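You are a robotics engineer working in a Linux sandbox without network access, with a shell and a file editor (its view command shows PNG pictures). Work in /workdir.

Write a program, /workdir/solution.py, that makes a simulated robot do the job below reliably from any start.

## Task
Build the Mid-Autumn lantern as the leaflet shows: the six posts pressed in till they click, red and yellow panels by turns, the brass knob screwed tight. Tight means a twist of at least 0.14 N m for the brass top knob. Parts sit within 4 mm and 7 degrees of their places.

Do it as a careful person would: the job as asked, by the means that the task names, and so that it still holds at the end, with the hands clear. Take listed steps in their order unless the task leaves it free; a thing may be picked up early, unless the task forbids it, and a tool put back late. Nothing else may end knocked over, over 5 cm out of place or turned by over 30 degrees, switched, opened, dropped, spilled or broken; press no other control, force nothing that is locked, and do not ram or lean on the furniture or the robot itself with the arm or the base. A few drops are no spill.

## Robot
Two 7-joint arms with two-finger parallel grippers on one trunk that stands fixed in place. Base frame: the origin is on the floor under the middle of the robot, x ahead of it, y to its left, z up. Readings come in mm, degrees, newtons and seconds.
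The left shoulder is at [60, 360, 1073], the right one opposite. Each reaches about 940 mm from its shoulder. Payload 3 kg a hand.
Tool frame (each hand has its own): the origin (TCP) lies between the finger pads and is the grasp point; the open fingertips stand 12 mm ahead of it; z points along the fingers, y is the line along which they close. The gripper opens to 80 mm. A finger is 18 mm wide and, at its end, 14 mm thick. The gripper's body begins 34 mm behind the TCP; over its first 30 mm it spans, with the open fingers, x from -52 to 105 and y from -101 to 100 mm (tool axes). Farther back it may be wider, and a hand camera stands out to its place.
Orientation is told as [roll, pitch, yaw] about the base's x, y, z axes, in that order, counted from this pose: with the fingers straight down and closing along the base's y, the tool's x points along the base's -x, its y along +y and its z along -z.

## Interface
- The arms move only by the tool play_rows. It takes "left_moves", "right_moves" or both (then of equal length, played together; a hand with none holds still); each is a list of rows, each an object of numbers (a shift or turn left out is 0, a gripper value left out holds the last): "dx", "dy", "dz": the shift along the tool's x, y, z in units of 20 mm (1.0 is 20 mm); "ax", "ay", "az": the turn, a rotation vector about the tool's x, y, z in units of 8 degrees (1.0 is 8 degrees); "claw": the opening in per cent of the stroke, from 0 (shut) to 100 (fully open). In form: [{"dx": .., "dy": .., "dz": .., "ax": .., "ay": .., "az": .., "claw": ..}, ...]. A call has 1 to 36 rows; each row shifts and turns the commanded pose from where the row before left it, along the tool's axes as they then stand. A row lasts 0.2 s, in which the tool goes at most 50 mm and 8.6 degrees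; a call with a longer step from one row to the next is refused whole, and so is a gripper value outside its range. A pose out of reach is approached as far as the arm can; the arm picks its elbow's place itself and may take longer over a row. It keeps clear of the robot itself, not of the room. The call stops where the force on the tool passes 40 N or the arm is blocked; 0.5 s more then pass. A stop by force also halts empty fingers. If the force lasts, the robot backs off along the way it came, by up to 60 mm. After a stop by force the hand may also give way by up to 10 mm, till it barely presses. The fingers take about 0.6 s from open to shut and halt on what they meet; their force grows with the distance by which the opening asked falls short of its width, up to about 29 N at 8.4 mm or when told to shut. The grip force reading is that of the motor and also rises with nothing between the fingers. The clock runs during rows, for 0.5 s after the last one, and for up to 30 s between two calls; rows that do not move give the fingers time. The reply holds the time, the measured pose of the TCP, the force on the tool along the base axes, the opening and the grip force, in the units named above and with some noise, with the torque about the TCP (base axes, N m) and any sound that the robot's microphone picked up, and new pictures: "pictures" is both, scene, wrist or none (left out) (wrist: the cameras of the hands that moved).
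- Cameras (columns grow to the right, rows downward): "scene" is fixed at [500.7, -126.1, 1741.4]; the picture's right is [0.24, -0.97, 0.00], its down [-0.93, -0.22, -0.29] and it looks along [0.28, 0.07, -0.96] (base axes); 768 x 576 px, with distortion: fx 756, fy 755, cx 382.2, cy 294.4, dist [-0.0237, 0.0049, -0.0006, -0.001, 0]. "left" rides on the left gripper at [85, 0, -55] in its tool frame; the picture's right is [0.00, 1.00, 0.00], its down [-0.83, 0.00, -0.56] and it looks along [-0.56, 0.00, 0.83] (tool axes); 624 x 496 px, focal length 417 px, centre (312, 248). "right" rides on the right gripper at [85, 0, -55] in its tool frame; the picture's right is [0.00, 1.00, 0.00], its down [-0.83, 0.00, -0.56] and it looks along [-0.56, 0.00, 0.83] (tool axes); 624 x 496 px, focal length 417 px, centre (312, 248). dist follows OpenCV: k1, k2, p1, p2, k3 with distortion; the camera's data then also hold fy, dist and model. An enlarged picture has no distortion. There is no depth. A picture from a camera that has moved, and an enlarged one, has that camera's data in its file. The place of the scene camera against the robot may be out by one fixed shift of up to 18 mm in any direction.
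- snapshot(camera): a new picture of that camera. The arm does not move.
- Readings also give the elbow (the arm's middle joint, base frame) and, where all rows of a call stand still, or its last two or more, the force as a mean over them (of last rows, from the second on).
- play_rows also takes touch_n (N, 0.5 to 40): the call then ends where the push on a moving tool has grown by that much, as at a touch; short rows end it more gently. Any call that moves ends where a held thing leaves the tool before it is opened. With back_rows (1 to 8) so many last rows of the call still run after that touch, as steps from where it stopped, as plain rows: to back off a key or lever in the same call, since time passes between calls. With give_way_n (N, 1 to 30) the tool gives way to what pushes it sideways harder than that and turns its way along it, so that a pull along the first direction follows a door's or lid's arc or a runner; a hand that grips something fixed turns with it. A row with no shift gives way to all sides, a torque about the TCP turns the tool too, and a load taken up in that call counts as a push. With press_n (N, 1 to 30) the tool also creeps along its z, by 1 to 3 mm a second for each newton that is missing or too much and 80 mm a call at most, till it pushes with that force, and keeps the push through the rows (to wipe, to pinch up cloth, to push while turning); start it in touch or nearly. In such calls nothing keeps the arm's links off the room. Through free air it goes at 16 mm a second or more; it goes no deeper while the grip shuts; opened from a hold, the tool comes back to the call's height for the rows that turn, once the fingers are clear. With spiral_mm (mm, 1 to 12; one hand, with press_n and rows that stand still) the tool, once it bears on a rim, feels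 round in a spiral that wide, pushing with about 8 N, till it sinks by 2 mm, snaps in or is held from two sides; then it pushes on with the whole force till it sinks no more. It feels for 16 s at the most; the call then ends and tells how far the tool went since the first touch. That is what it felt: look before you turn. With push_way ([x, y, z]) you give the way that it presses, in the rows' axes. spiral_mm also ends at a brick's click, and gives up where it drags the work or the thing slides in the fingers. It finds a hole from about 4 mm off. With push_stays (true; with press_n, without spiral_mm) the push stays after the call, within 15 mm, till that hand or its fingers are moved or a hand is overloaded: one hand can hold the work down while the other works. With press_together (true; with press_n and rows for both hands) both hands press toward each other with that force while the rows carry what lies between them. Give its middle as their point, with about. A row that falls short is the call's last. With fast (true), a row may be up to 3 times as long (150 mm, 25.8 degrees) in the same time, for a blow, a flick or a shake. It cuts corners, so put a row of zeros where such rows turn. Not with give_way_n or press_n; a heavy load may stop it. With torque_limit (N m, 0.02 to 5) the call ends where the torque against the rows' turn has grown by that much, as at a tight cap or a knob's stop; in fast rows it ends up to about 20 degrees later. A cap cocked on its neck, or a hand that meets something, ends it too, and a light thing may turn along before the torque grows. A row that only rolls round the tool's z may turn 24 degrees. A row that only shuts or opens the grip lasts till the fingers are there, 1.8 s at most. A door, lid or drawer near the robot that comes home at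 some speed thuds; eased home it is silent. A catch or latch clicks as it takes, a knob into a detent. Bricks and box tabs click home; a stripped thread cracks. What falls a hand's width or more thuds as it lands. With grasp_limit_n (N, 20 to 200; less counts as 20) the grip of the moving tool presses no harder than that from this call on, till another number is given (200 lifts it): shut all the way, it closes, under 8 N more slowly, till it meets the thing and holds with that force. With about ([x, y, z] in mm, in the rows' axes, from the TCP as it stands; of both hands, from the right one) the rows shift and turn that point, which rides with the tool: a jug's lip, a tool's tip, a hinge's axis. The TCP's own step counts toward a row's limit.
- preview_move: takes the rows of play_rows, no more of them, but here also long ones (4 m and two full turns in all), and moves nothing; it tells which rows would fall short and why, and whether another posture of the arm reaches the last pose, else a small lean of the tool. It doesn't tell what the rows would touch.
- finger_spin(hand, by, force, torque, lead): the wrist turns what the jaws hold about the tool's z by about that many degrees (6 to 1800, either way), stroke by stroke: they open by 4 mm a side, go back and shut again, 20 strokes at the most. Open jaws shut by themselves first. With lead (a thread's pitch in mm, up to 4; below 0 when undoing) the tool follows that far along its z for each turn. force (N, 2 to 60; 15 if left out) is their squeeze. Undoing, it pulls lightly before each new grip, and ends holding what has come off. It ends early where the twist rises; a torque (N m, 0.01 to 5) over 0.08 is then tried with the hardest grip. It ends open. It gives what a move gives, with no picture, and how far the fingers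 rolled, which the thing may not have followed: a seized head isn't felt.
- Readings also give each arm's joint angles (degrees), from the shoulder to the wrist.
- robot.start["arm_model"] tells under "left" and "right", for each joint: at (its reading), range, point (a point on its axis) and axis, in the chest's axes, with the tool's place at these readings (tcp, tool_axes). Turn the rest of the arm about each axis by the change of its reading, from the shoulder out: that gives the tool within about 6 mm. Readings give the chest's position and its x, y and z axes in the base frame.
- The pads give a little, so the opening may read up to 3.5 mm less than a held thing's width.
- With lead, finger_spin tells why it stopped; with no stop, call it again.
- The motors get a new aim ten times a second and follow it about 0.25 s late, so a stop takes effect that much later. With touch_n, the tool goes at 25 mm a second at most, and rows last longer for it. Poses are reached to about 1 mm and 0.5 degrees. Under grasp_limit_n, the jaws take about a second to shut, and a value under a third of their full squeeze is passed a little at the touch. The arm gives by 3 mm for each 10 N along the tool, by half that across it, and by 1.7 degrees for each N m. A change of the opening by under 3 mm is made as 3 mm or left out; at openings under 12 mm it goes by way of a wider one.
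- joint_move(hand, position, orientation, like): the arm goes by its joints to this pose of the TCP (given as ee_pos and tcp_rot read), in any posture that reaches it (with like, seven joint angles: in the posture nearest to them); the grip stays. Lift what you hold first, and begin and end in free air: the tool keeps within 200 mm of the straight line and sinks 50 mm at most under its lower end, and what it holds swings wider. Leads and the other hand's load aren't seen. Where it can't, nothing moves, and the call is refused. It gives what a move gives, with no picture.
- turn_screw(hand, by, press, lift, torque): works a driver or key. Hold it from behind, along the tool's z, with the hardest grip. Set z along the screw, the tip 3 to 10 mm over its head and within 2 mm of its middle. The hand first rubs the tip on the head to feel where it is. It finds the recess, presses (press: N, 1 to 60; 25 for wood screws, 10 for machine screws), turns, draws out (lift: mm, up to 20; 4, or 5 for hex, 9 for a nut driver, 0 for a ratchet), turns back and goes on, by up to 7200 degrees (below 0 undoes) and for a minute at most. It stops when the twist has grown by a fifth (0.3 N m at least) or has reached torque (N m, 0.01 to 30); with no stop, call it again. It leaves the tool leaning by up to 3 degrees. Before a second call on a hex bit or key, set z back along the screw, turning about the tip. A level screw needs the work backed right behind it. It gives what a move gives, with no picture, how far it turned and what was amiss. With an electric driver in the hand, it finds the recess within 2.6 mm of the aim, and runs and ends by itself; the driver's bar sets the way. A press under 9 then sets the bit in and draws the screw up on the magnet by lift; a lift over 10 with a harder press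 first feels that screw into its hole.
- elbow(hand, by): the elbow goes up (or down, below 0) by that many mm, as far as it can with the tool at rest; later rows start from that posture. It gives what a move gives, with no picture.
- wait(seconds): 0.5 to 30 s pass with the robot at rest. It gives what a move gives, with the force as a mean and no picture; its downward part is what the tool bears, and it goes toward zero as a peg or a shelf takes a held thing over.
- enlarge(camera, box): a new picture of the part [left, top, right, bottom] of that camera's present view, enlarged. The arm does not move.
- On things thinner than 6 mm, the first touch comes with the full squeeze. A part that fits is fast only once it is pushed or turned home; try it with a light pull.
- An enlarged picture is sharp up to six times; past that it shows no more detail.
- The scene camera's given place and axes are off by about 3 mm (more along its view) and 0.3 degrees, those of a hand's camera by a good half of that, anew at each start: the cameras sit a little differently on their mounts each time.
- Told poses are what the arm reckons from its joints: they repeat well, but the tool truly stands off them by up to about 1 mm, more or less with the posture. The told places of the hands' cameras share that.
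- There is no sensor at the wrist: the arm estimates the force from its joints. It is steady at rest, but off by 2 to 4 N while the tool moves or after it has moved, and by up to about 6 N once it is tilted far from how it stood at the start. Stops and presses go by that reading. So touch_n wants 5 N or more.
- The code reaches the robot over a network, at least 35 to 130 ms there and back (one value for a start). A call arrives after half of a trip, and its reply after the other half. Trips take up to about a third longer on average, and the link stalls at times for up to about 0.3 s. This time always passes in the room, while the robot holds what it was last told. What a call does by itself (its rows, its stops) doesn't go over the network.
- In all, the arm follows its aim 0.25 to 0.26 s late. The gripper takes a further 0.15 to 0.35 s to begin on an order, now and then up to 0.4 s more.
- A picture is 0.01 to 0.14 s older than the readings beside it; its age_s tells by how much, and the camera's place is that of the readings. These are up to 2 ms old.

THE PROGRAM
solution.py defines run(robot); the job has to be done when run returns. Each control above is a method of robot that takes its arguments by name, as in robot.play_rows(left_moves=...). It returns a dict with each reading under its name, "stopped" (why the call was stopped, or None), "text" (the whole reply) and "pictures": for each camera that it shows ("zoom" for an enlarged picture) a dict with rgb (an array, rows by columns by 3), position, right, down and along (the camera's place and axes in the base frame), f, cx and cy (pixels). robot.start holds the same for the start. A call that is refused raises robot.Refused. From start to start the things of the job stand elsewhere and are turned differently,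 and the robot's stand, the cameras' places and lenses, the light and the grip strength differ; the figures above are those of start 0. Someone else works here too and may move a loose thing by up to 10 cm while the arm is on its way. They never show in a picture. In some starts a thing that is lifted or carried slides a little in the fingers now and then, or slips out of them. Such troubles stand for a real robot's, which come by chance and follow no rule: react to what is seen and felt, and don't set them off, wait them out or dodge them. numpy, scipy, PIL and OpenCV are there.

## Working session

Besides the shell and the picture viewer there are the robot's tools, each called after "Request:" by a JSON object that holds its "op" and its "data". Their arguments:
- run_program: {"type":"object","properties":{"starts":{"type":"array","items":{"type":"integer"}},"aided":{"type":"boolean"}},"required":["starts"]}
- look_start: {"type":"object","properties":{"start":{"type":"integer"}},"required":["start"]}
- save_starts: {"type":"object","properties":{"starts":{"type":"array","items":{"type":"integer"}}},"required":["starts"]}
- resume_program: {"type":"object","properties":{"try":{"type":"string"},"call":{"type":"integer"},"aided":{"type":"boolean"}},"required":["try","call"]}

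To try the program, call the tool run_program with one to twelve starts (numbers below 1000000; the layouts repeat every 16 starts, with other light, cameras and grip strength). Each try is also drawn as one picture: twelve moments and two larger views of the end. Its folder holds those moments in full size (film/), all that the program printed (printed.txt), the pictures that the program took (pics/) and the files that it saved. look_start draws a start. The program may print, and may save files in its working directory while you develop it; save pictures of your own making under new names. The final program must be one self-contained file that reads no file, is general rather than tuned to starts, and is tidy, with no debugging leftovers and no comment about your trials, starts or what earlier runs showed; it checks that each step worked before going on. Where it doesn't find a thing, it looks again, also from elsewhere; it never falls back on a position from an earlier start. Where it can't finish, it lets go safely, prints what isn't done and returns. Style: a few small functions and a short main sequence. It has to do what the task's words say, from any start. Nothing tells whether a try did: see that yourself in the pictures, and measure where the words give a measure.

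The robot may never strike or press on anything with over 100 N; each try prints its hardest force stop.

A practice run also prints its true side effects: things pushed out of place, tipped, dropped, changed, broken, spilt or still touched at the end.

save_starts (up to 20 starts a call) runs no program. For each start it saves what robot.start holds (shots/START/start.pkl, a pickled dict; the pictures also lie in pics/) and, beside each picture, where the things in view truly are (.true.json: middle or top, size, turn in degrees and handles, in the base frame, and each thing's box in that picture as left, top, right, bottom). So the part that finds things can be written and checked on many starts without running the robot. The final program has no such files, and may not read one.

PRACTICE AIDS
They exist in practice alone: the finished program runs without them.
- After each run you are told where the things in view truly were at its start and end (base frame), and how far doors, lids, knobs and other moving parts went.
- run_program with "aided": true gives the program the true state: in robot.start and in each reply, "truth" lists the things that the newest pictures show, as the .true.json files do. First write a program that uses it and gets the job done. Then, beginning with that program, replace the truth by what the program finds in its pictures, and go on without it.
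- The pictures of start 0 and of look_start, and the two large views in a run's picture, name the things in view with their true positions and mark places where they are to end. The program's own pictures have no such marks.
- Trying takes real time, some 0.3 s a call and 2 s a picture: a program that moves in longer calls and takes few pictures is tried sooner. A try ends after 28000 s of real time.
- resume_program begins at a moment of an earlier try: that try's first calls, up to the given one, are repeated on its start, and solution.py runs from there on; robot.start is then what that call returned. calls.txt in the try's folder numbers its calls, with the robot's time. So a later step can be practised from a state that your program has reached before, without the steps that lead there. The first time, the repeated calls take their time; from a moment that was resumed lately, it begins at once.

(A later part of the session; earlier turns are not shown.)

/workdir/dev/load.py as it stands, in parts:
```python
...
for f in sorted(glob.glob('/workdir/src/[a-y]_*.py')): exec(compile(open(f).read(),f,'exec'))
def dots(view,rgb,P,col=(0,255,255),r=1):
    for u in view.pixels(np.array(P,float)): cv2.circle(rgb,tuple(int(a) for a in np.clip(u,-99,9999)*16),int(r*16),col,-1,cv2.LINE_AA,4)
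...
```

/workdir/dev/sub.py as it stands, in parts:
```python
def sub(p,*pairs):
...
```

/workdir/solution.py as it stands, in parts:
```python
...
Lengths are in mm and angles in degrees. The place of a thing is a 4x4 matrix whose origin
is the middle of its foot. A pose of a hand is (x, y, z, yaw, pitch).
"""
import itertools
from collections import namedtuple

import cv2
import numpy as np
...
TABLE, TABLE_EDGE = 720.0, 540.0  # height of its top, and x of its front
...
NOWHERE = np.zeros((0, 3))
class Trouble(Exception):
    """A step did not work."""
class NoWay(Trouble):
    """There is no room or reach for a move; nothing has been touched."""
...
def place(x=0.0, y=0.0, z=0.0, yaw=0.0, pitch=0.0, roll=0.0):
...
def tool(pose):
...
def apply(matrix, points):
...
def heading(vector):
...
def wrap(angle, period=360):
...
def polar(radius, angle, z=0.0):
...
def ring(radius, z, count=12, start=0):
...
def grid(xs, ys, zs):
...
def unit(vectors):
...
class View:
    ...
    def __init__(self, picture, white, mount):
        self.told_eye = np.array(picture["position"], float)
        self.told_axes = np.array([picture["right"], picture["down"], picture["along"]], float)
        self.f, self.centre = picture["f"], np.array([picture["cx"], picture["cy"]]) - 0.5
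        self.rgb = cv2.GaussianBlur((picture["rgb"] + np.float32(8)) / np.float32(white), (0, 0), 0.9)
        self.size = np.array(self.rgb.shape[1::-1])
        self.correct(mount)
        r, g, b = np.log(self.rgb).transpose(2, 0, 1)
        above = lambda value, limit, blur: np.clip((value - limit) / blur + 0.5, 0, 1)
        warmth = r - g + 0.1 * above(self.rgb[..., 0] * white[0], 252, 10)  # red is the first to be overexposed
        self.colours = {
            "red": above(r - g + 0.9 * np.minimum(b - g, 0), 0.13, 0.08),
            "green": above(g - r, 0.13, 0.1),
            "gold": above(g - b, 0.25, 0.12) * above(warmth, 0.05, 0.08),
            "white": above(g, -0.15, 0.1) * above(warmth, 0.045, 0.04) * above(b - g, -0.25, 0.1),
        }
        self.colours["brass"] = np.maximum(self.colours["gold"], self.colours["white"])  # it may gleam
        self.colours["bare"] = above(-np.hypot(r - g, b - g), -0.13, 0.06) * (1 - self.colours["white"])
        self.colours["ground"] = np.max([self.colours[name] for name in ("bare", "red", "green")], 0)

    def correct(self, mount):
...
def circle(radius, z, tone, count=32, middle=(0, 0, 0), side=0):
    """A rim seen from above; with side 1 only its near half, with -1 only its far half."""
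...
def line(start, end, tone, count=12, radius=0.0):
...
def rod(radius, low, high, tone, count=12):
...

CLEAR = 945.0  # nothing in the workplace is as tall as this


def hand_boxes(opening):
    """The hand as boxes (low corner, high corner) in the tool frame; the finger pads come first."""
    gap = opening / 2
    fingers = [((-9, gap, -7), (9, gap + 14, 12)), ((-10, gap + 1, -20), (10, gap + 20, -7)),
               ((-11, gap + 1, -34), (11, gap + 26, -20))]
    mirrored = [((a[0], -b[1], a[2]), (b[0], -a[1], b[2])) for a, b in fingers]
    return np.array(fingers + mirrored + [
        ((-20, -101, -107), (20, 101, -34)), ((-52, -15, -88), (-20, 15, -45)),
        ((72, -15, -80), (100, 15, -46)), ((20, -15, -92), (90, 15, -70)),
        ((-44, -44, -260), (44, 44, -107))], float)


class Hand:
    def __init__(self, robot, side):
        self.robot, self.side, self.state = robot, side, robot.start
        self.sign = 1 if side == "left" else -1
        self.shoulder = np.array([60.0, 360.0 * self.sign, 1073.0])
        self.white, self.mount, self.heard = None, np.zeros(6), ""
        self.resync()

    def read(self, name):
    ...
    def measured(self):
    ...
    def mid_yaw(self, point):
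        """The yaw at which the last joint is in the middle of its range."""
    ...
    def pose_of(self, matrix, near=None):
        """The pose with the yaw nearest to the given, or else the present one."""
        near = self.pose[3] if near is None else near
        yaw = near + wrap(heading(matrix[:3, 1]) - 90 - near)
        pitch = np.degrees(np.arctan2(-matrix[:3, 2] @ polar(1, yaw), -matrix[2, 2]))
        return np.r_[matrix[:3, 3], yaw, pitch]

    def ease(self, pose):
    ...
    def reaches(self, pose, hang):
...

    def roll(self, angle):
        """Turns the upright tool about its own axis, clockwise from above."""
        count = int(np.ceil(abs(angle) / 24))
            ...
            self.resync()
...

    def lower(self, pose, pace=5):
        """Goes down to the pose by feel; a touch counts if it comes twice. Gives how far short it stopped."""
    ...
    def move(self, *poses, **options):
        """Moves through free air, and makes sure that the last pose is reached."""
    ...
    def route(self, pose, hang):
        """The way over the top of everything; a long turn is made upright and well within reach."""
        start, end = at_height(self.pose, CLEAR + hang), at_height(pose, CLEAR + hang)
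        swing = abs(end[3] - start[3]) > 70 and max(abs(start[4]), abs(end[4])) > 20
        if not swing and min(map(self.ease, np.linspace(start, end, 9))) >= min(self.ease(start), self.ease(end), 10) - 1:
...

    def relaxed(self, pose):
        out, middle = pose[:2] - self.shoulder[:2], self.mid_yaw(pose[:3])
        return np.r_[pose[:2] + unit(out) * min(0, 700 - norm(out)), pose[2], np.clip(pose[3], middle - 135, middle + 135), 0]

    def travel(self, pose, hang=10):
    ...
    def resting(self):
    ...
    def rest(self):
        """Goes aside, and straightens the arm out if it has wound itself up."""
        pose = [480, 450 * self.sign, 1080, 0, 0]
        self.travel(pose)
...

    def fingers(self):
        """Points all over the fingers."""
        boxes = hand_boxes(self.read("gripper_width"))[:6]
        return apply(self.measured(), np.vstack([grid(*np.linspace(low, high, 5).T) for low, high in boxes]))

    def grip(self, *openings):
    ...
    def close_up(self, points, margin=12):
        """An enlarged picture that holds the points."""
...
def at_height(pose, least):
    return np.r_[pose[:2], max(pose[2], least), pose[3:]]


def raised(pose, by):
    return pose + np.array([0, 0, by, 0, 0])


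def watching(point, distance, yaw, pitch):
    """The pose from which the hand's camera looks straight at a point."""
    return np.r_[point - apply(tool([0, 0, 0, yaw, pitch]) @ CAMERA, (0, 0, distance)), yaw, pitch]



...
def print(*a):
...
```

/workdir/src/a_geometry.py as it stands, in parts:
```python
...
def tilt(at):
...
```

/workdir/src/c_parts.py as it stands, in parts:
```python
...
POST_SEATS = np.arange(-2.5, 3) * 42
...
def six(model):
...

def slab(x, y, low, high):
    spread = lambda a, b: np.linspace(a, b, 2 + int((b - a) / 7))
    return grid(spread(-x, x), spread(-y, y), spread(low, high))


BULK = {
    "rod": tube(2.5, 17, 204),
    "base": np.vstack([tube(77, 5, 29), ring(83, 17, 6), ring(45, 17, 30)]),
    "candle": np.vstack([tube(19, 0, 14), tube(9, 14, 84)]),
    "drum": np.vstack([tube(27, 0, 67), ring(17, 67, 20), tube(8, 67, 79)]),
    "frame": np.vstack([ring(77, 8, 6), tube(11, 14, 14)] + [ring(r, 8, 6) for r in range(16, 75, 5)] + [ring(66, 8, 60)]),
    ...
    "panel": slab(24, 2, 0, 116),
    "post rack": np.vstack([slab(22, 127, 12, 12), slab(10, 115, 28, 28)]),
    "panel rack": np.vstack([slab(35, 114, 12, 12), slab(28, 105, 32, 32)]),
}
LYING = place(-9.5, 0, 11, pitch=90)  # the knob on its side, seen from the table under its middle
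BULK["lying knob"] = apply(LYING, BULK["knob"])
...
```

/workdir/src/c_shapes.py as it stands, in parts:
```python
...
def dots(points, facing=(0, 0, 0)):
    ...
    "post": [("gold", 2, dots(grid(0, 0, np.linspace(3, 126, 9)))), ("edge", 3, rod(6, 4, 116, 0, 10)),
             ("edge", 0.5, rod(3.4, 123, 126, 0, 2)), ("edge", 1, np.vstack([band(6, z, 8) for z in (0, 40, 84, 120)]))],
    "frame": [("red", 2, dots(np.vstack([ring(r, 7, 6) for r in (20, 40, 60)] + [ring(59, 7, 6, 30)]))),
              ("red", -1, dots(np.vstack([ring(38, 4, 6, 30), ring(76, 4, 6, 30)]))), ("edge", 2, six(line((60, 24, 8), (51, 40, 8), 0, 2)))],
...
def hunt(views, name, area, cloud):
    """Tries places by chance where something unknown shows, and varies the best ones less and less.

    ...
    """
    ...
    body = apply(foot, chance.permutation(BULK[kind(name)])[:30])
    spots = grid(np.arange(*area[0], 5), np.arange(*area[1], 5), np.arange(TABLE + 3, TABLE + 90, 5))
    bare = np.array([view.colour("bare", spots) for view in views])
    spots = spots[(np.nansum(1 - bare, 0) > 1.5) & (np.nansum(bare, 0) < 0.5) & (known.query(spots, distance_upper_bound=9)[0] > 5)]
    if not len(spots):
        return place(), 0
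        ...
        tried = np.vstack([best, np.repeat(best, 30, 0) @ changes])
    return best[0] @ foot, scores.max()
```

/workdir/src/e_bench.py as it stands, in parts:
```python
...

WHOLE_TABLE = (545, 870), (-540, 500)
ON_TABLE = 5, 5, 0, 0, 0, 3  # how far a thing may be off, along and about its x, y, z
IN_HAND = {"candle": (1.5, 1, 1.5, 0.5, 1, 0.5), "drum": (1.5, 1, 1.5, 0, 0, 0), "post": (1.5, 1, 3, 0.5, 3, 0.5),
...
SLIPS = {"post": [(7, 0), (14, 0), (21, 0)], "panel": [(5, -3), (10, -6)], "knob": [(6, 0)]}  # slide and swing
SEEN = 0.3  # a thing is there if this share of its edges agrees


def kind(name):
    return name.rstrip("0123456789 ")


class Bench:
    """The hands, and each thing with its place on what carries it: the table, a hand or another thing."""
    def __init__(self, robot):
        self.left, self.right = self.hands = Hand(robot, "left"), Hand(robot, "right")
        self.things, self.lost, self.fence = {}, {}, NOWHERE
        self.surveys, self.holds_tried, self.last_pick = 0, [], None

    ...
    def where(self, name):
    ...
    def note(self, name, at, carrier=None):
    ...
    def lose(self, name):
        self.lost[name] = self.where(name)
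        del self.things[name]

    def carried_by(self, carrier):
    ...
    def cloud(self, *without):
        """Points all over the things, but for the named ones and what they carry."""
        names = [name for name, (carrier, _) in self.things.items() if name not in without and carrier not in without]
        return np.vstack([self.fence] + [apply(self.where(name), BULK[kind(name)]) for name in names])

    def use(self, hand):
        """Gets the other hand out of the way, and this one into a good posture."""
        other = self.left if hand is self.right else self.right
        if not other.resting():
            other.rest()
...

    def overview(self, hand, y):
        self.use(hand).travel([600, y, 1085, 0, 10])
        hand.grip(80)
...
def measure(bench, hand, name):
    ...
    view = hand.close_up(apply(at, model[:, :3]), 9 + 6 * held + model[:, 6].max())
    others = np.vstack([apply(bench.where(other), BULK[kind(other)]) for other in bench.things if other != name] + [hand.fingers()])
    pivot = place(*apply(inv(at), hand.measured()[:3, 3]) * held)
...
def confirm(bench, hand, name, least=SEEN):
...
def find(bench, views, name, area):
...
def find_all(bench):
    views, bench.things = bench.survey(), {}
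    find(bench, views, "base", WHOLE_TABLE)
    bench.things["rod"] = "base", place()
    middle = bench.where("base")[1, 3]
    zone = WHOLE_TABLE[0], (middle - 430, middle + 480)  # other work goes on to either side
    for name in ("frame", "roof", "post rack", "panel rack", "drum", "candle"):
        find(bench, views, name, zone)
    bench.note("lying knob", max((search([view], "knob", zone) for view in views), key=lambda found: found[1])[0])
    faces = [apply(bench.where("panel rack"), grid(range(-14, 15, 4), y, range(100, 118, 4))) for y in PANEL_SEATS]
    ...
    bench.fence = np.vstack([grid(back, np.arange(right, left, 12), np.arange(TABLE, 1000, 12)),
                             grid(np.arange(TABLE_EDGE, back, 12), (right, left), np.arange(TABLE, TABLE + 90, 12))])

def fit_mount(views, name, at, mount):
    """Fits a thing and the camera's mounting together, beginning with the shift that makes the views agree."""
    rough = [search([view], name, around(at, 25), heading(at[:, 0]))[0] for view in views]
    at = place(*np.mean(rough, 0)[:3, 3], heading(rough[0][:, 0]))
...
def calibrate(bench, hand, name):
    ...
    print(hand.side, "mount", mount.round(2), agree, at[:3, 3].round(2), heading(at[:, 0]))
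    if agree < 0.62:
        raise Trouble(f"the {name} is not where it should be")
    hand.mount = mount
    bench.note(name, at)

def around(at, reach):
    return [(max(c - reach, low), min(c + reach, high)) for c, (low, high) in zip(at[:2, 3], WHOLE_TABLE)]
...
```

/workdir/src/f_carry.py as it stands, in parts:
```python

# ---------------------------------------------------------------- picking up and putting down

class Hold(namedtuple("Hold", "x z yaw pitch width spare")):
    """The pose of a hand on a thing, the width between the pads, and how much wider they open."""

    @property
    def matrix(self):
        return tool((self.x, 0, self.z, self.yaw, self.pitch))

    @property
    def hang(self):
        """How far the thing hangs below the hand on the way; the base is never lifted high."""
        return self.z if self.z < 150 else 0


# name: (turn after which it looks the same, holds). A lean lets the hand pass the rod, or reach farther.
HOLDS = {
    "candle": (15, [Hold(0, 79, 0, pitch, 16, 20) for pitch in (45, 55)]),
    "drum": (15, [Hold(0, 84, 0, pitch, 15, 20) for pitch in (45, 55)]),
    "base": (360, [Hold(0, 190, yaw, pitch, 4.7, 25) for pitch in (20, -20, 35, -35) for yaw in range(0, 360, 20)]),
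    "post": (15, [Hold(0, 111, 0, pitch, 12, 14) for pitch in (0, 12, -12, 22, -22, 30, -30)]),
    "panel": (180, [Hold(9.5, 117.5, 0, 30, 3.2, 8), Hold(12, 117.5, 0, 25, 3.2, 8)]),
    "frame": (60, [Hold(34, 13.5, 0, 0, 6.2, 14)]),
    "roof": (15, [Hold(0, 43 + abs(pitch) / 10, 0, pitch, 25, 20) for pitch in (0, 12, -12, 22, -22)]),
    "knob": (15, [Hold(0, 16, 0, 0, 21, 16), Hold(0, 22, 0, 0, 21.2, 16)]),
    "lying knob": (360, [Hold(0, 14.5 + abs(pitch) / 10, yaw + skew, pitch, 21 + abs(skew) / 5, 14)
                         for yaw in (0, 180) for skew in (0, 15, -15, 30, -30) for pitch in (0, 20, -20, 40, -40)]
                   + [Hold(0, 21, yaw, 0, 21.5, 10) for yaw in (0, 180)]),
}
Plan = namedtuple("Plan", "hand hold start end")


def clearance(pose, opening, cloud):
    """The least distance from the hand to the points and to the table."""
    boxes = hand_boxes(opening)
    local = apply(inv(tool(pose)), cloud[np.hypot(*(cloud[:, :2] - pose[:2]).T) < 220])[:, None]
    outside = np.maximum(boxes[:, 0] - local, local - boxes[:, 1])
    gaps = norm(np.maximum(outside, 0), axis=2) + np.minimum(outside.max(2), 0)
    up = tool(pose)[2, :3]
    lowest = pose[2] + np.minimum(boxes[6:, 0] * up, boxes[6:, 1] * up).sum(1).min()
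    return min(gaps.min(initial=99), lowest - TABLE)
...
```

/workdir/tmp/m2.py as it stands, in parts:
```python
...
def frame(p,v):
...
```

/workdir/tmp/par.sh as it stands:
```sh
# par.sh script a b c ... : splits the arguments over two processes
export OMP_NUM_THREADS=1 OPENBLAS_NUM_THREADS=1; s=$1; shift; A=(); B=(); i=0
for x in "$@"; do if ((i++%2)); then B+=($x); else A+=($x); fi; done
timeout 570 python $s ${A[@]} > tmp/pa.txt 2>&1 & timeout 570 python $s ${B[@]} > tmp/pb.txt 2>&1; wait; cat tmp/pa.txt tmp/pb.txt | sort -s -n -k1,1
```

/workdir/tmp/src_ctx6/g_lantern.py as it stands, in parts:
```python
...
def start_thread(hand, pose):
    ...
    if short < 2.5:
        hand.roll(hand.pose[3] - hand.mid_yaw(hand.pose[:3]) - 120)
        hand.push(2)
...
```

```bash
cd /workdir && sed -i 's/^def dots(view/def dots_(view/' dev/load.py
cat > tmp/ed.py <<'E'
exec(open('dev/sub.py').read())
sub('a_',('''A pose of a hand is (x, y, z, yaw, pitch).''','''A pose of a hand is (x, y, z, yaw, pitch, roll).'''),
('''from collections import namedtuple
''','''from collections import namedtuple
from contextlib import suppress
'''))
sub('b_',('''        self.colours["ground"] = np.max([self.colours[name] for name in ("bare", "red", "green")], 0)
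''',''))
s=open('src/c_parts.py').read(); i=s.index('LYING = place')
s=s[:i]+'''
# How a fallen part lies, seen from the table under its middle.
LYING = {"candle": place(42, 0, 20, pitch=-98), "drum": place(40, 0, 26.5, pitch=-90), "knob": place(10, 0, 11, pitch=-90),
         "post": place(65, 0, 6, pitch=-90), "panel": place(0, 58, 2, roll=90)}

# The turns after which a part looks the same.
ROUND = [place(yaw=yaw) for yaw in range(0, 360, 15)]
TURNS = {"base": [place()], "frame": ROUND[::4],
         "panel": [turn @ end for turn in ROUND[::12] for end in (place(), place(z=116, pitch=180))]}


def kind(name):
    return name.rstrip("0123456789 ")


def bulk(name, at):
    return apply(at, BULK[kind(name)])
'''
open('src/c_parts.py','w').write(s)
sub('c_parts',('''def slab(x, y, low, high):
    spread = lambda a, b: np.linspace(a, b, 2 + int((b - a) / 7))
    return grid(spread(-x, x), spread(-y, y), spread(low, high))
''','''def box(low, high, step=7):
    return grid(*(np.linspace(a, b, 2 + int((b - a) / step)) if a < b else a for a, b in zip(low, high)))


def slab(x, y, low, high):
    return box((-x, -y, low), (x, y, high))
'''),
('''np.vstack([slab(22, 127, 12, 12), slab(10, 115, 28, 28)])''','''np.vstack([slab(22, 127, 12, 12)] + [ring(10, 28, 8) + (0, y, 0) for y in POST_SEATS])'''))
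sub('c_shapes',('''             ("edge", 0.5, rod(3.4, 123, 126, 0, 2)), ("edge", 1,''','''             ("gold", -0.5, rod(9, 10, 110, 0, 5)), ("gold", -0.5, np.vstack([rod(5, 127, 131, 0, 2), rod(2, -7, -4, 0, 2)])),
             ("edge", 0.5, rod(3.4, 123, 126, 0, 2)), ("edge", 1,'''),
('''    "frame": [("red", 2''','''    "base": [("red", 1, dots(ring(45, 17))), ("brass", 1, six(dots(ring(8, 29, 3) + (68, 0, 0)))),
             ("edge", 2, six(np.vstack([circle(9.3, 29, 0, 4, (68, 0, 0)), line((72, 19, 17), (52, 54, 17), 0, 2)])))],
    "frame": [("red", 2'''),
('''TABLE + 90, 5))''','''TABLE + 210, 5))'''),
('''    return best[0] @ foot, scores.max()
''','''    return settled(name, best[0] @ foot), scores.max()


def settled(name, at):
    """The place made exact, if the thing is within a little of standing or lying flat on the table."""
    if kind(name) not in TURNS:
        at = place(*at[:3, 3], heading(-at[:, 2]), -tilt(at))
    same = sorted((at @ turn for turn in TURNS.get(kind(name), [place()])), key=tilt)
    for at, rest in itertools.product(same, (place(), LYING.get(kind(name), place()))):
        ground = at @ inv(rest)
        flat = place(*ground[:2, 3], TABLE, heading(ground[:, 0])) @ rest
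        if norm(bulk(name, flat) - bulk(name, at), axis=1).max() < 5:
            return flat
    return same[0]
'''))
sub('d_',('''        yaw = near + wrap(heading(matrix[:3, 1]) - 90 - near)
        pitch = np.degrees(np.arctan2(-matrix[:3, 2] @ polar(1, yaw), -matrix[2, 2]))
        return np.r_[matrix[:3, 3], yaw, pitch]
''','''        roll, pitch, yaw = Rotation.from_matrix(matrix[:3, :3] * (-1, 1, -1)).as_euler("xyz", degrees=True)
        return np.r_[matrix[:3, 3], near + wrap(yaw - near), pitch, roll]
'''),
('''    def roll(self, angle):''','''    def spin(self, angle):'''),
('''max(abs(start[4]), abs(end[4])) > 20''','''max(norm(start[4:]), norm(end[4:])) > 20'''),
('''np.clip(pose[3], middle - 135, middle + 135), 0]''','''np.clip(pose[3], middle - 135, middle + 135), 0, 0]'''),
('''1080, 0, 0]''','''1080, 0, 0, 0]'''),
('''    def fingers(self):
        """Points all over the fingers."""
        boxes = hand_boxes(self.read("gripper_width"))[:6]
        return apply(self.measured(), np.vstack([grid(*np.linspace(low, high, 5).T) for low, high in boxes]))
''','''    def points(self, parts, step):
        boxes = hand_boxes(self.read("gripper_width"))[parts]
        return apply(self.measured(), np.vstack([box(low, high, step) for low, high in boxes]))
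'''),
('''    """The hand as boxes (low corner, high corner) in the tool frame; the finger pads come first."""''','''    """The hand as boxes (low corner, high corner) in the tool frame."""'''),
('''tall as this
''','''tall as this
FINGERS, BODY = slice(6), slice(6, None)  # among the hand's boxes
'''),
('''class Hand:''','''def lowest(pose, opening, parts):
    heights = hand_boxes(opening)[parts] * tool(pose)[2, :3]
    return pose[2] + heights.min(1).sum(1).min()


class Hand:'''),
('''    return np.r_[pose[:2], max(pose[2], least), pose[3:]]
''','''    """The pose raised to the least height, and so that the hand's body passes over everything."""
    return raised(pose, max(0, least - pose[2], CLEAR - 8 - lowest(pose, 0, BODY)))
'''),
('''    return pose + np.array([0, 0, by, 0, 0])
''','''    return pose + np.array([0, 0, by, 0, 0, 0])


def backed(pose, by):
    """The pose moved upward in the plane between the fingers."""
    across = tool(pose)[:3, 1]
    return pose + np.r_[by * unit((0, 0, 1) - across[2] * across), 0, 0, 0]
'''),
('''(0, 0, distance)), yaw, pitch]''','''(0, 0, distance)), yaw, pitch, 0]'''))
sub('e_',('''def kind(name):
    return name.rstrip("0123456789 ")


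''',''),
('''WHOLE_TABLE = (545, 870), (-540, 500)
''','''WHOLE_TABLE, WORKPLACE = ((530, 925), (-700, 700)), ((545, 870), (-540, 500))
'''),
('''{}, {}, NOWHERE''','''{}, set(), NOWHERE'''),
('''        self.lost[name] = self.where(name)
        del self.things[name]
''','''        self.note(name, self.where(name))
        self.lost.add(name)

    def holder(self, name):
        return next((hand for hand in self.hands if self.things[name][0] == hand.side), None)
'''),
('''        """Points all over the things, but for the named ones and what they carry."""
        names = [name for name, (carrier, _) in self.things.items() if name not in without and carrier not in without]
        return np.vstack([self.fence] + [apply(self.where(name), BULK[kind(name)]) for name in names])
''','''        """Points all over the things, but for the lost and the named ones and what they carry."""
        names = [name for name, (carrier, _) in self.things.items() if not {name, carrier} & {*without, *self.lost}]
        return np.vstack([NOWHERE] + [bulk(name, self.where(name)) for name in names])

    def obstacles(self, *without):
        hands = [hand.points(slice(None), 12) for hand in self.hands if self.carried_by(hand.side)]
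        return np.vstack([self.cloud(*without), self.fence] + hands)
'''),
('''        if not other.resting():''','''        if not other.resting() and not self.carried_by(other.side):'''),
('''1085, 0, 10])''','''1085, 0, 10, 0])'''),
('''[apply(bench.where(other), BULK[kind(other)]) for other in bench.things if other != name] + [hand.fingers()]''','''[bulk(other, bench.where(other)) for other in bench.things.keys() - bench.lost - {name}]
                       + [hand.points(FINGERS, 4.6)]'''),
('''    find(bench, views, "base", WHOLE_TABLE)''','''    find(bench, views, "base", WORKPLACE)'''),
('''    zone = WHOLE_TABLE[0],''','''    zone = WORKPLACE[0],'''),
('''bench.note("lying knob", max''','''bench.note("knob", max'''),
('''                             grid(np.arange(TABLE_EDGE, back, 12), (right, left), np.arange(TABLE, TABLE + 90, 12))])''',
'''                             grid(np.arange(TABLE_EDGE, back, 12), (right, left), TABLE - 10),
                             grid(np.arange(TABLE_EDGE + 190, back, 12), (right, left), np.arange(TABLE, TABLE + 90, 12))])'''),
('''around(at, 25), heading''','''around(at[:3, 3], 25), heading'''),
('''    if agree < 0.62:
''','''    if agree < 0.62:
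        bench.lose(name)
'''))
s=open('src/e_bench.py').read(); i=s.index('def around(at')
s=s[:i]+'''def around(point, reach):
    return [(max(c - reach, low), min(c + reach, high)) for c, (low, high) in zip(point, WHOLE_TABLE)]


def look_round(bench, point):
    """Brings the handier camera to four places over a point, and gives its hand at each."""
    tours = []
    for hand, turn, pitch in itertools.product(bench.hands, range(-135, 136, 45), (20, 34, 45)):
        middle = watching(point, 340, hand.mid_yaw(point) + turn, pitch)
        poses = [middle + np.r_[aside, 0, 0, 0] for aside in ring(105, 0, 4, middle[3] + 45)]
        tours.append((min(*map(hand.ease, poses), 60) - abs(pitch - 34) + 30 * hand.mount.any(), hand, poses))
    _, hand, poses = max(tours, key=lambda tour: tour[0])
    for pose in poses:
        if bench.use(hand).reaches(pose, 10):
            hand.travel(at_height(pose, CLEAR + 10))
            hand.grip(80)
            yield hand


def locate(bench, name, guess):
    """Looks closely how a loose thing stands or lies near the guessed place. Tells if it is there."""
    points = bulk(name, guess)
    views = [hand.close_up(points, 30) for hand in look_round(bench, points.mean(0))]
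    at, score = hunt(views, name, around(points.mean(0), 50), bench.cloud(name))
    print("   located", name, round(score, 2), bulk(name, at).mean(0), "tilt", round(tilt(at)), "heading", round(heading(at[:, 2])))
    if score > FOUND:
        bench.note(name, at)
        bench.lost.discard(name)
    return score > FOUND


def look_at(bench, name):
    if not locate(bench, name, bench.where(name)):
        bench.lose(name)
        raise Trouble(f"the {kind(name)} is not where it was")
'''
s=s.replace('''its edges agrees
''','''its edges agrees
FOUND = 0.55  # or, where it may lie any way round, if its shape matches so well
''',1)
open('src/e_bench.py','w').write(s)
sub('c_shapes',('''    if not len(spots):''','''    if len(views) < 2 or not len(spots):'''))

open('src/f_carry.py','w').write('''

# ---------------------------------------------------------------- picking up and putting down

class Hold(namedtuple("Hold", "x z yaw pitch width spare skew cost", defaults=(0, 0))):
    """The pose of a hand on a thing, the width between the pads, and how much wider they open."""

    @property
    def matrix(self):
        return place(yaw=self.yaw) @ place(self.x, 0, self.z, roll=self.skew) @ tool((0, 0, 0, 0, self.pitch))


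def side_holds(alongs, leans, depths, width, skews=(0,), yaw=0):
    """Holds across a fallen part: so far along it, leaning so to its top, with the fingertips so deep past its axis."""
    return [Hold(way * (polar(1, abs(lean)) @ (12, 9, 0) - depth), along, yaw, way * (90 - lean),
                 width + abs(skew) / 5, 14, skew, abs(skew) / 10 + 3 * (depth < max(depths)))
            for along, lean, depth, skew, way in itertools.product(alongs, leans, depths, skews, (1, -1))]


# Holds on a standing part. A lean lets the hand pass the rod, or reach farther.
HOLDS = {
    "candle": [Hold(0, 79, 0, pitch, 16, 20) for pitch in (45, 55)],
    "drum": [Hold(0, 84, 0, pitch, 15, 20) for pitch in (45, 55)],
    "base": [Hold(0, 190, yaw, pitch, 4.7, 25) for pitch in (20, -20, 35, -35) for yaw in range(0, 360, 20)],
    "post": [Hold(0, 111, 0, pitch, 12, 14) for pitch in (0, 12, -12, 22, -22, 30, -30)],
    "panel": [Hold(9.5, 117.5, 0, 30, 3.2, 8), Hold(12, 117.5, 0, 25, 3.2, 8)],
    "frame": [Hold(34, 13.5, 0, 0, 6.2, 14)],
    "roof": [Hold(0, 43 + abs(pitch) / 10, 0, pitch, 25, 20) for pitch in (0, 12, -12, 22, -22)],
    "knob": [Hold(0, 16, 0, 0, 21, 16), Hold(0, 22, 0, 0, 21, 16, cost=6)],
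}
LEANS = 0, 15, -15, 30, -30, 42, -42
SIDE_HOLDS = {
    "candle": side_holds((34, 54, 74), LEANS, (7, 2.5), 17) + side_holds((7,), LEANS[:5], (8,), 37),
    "drum": side_holds((62,), (0, 20, -20), (5,), 53) + side_holds((79,), (0, 20), (8,), 15),
    "knob": side_holds((9.5,), (0, 20, -20, 40, -40), (8.5, 2), 21, (0, 15, -15, 30, -30)),
    "post": side_holds((12, 30, 50, 70, 90, 110), LEANS, (10, 4.5), 12),
    "panel": side_holds((15, 35, 58), LEANS, (8, 2.2), 47, yaw=90) + side_holds((15, 35, 58), LEANS, (-10,), 3.2),
}
# Holds by which a fallen part can be stood on the table, or which leave its top free for the other hand.
RIGHTING = {
    "candle": side_holds((72,), (35, 42), (7, 3), 17)[1::2],
    "drum": [Hold(0, 84, 0, pitch, 15, 14) for pitch in (-45, -55)],
    "knob": side_holds((13.5,), (46,), (9.3,), 21)[1::2],
    **{name: [hold for hold in SIDE_HOLDS[name] if 60 <= abs(hold.pitch) <= 105 and hold.z <= (70 if hold.pitch < 0 else 15)]
       for name in ("post", "panel")},
}
Plan = namedtuple("Plan", "hand hold hang start end")  # hang: how far the thing is below the hand on the way


def clearance(pose, opening, cloud):
    """The least distance from the hand to the points, and from its body to the table."""
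    boxes = hand_boxes(opening)
    local = apply(inv(tool(pose)), cloud)
    local = local[(abs(local[:, :2]) < 115).all(1) & (local[:, 2] < 25), None]
    outside = np.maximum(boxes[:, 0] - local, local - boxes[:, 1])
    gaps = norm(np.maximum(outside, 0), axis=2) + np.minimum(outside.max(2), 0)
    return min(gaps.min(initial=99), lowest(pose, opening, BODY) - TABLE)


def ways(hand, hold, name, places, cloud):
    """The poses in which the hand has this hold on a thing at these places, with merit and hang; the best first."""
    found, matrix, opening = [], hold.matrix, hold.width + hold.spare
    for at in [at @ turn for at in places for turn in TURNS.get(kind(name), ROUND)]:
        if (at @ matrix)[2, 2] > -0.44:
            continue
        pose = hand.pose_of(at @ matrix, hand.mid_yaw(at[:3, 3]))
        hang = 0 if name == "base" else pose[2] - bulk(name, at)[:, 2].min()  # the base is never lifted high
        ease = min(hand.ease(pose), hand.ease(at_height(pose, CLEAR + hang)))
        if ease > 0 and lowest(pose, opening, FINGERS) > TABLE - 0.5:
            merit = min(clearance(pose, opening, cloud), ease / 2, 10) + min(ease, 120) / 100
            if merit > 1.5:
                found.append((merit - abs(pose[4]) / 10 - abs(pose[5]) / 5, hang, pose))
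    return sorted(found, key=lambda way: -way[0])


def plan(bench, name, goals, holds, hands=None):
    """Chooses a hand, its hold, and its poses where the thing is and at one of the goals."""
    cloud, options = bench.obstacles(name), []
    for hand, hold in itertools.product(hands or bench.hands, holds[kind(name)]):
        starts = ways(hand, hold, name, [bench.where(name)], cloud) if hand is not bench.holder(name) else []
        ends = ways(hand, hold, name, goals, cloud) if starts else []
        if ends:
            cost = hold.cost + 1.5 * bench.holds_tried.count(hold) + 1.5 * hand.resting() + 5 * (not hand.mount.any())
            options.append((min(starts[0][0], ends[0][0]) + starts[0][0] / 20 - cost, hand, hold, starts, ends))
    for _, hand, hold, *both in sorted(options, key=lambda option: -option[0])[:12]:
        hang = max(found[0][1] for found in both)
        poses = [next((way[2] for way in found[:4] if bench.use(hand).reaches(way[2], hang)), None) for found in both]
        if all(pose is not None for pose in poses):
            print("plan", name, hand.side, np.array(hold), [round(f[0][0], 1) for f in both], *poses)
            bench.holds_tried.append(hold)
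            return Plan(hand, hold, hang, *poses)
    raise NoWay(f"there is no way to carry the {kind(name)}")


def check_grip(hand, hold):
    if not hold.width * 0.5 - 1.5 < hand.read("gripper_width") < hold.width + 4:
        raise Trouble("it is not between the fingers")


def close_on(bench, name, route):
    """Looks at the thing from above, and grips it. Gives the pose aimed at, and the thing's place in the hand."""
    hand, hold, _, pose, _ = route
    bench.note(name, tool(pose) @ inv(hold.matrix), bench.things[name][0])
    if name != "base" and tilt(bench.where(name)) < 5:  # at the base's rod the hand leans too far to see its foot
        confirm(bench, hand, name)
        pose = hand.pose_of(bench.where(name) @ hold.matrix)
    hand.grip(hold.width + (24 if bench.holder(name) else hold.spare))
    hand.move(backed(pose, 32))
    if hand.lower(pose, 25) > 2.5:
        raise Trouble("the fingers met something on the way down")
    off = apply(inv(hand.measured()), pose[:3])
    hand.grip(0)
    print("picked", name, hand.read("gripper_width"), off)
    check_grip(hand, hold)
    return pose, place(off[0], 0, off[2]) @ inv(hold.matrix)


def pick(bench, name, route):
    """Takes hold of a thing, on the table or out of the other hand."""
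    giver = bench.holder(name)
    bench.use(route.hand).travel(at_height(backed(route.start, 60 if giver else 32), CLEAR + 10))
    try:
        pose, grasp = close_on(bench, name, route)
    except Trouble:
        if not giver:
            bench.lose(name)
        raise
    bench.last_pick = route._replace(start=pose), bench.things[name][0]
    bench.things[name] = route.hand.side, grasp
    if giver:
        giver.grip(giver.read("gripper_width") + 24)
        giver.move(giver.pose_of(giver.aim @ place(z=-60)))
        giver.rest()


def let_go(bench, name, route, at, carrier=None):
    hand, width = route.hand, route.hand.read("gripper_width")
    hand.grip(width + 3.4, width + route.hold.spare)  # the first gap is too narrow to topple in
    bench.note(name, at, carrier)
    hand.move(backed(hand.pose, 32), at_height(backed(hand.pose, 32), CLEAR + 10))


def set_down(bench, name, route):
    hand, hold, *_, end = route
    check_grip(hand, hold)
    if hand.lower(raised(end, -0.5)) > 15:
        raise Trouble("it met something on the way down")
    let_go(bench, name, route, tool(end) @ inv(hold.matrix))


def fetch(bench, name, route, pose):
    pick(bench, name, route)
    route.hand.move(backed(route.hand.pose, 25), pace=15)
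    route.hand.travel(pose, route.hang)
    check_grip(route.hand, route.hold)


def carry(bench, name, route):
    """Takes a thing to another place on the table."""
    fetch(bench, name, route, raised(route.end, 20))
    set_down(bench, name, route)


def free_spots(cloud, room, wish):
    """Places on the table that are so far from all the points, the nearest to the wish first."""
    spots = grid(np.arange(TABLE_EDGE + np.clip(room, 70, 95), 850, 10), np.arange(-500, 450, 10), TABLE)
    between = (spots[:, 1] > cloud[:, 1].min()) & (spots[:, 1] < cloud[:, 1].max())
    spots = spots[between & (KDTree(cloud[:, :2]).query(spots[:, :2])[0] > room)]
    if not len(spots):
        raise NoWay("there is no free place")
    return spots[np.argsort(norm((spots[:, :2] - wish) * (4, 1), axis=1))]
''')
E
python tmp/ed.py; sed -i 's/hand\.roll(/hand.spin(/' src/g_lantern.py; grep -n "roll(" src/*.py
```

```text
(no output)
```

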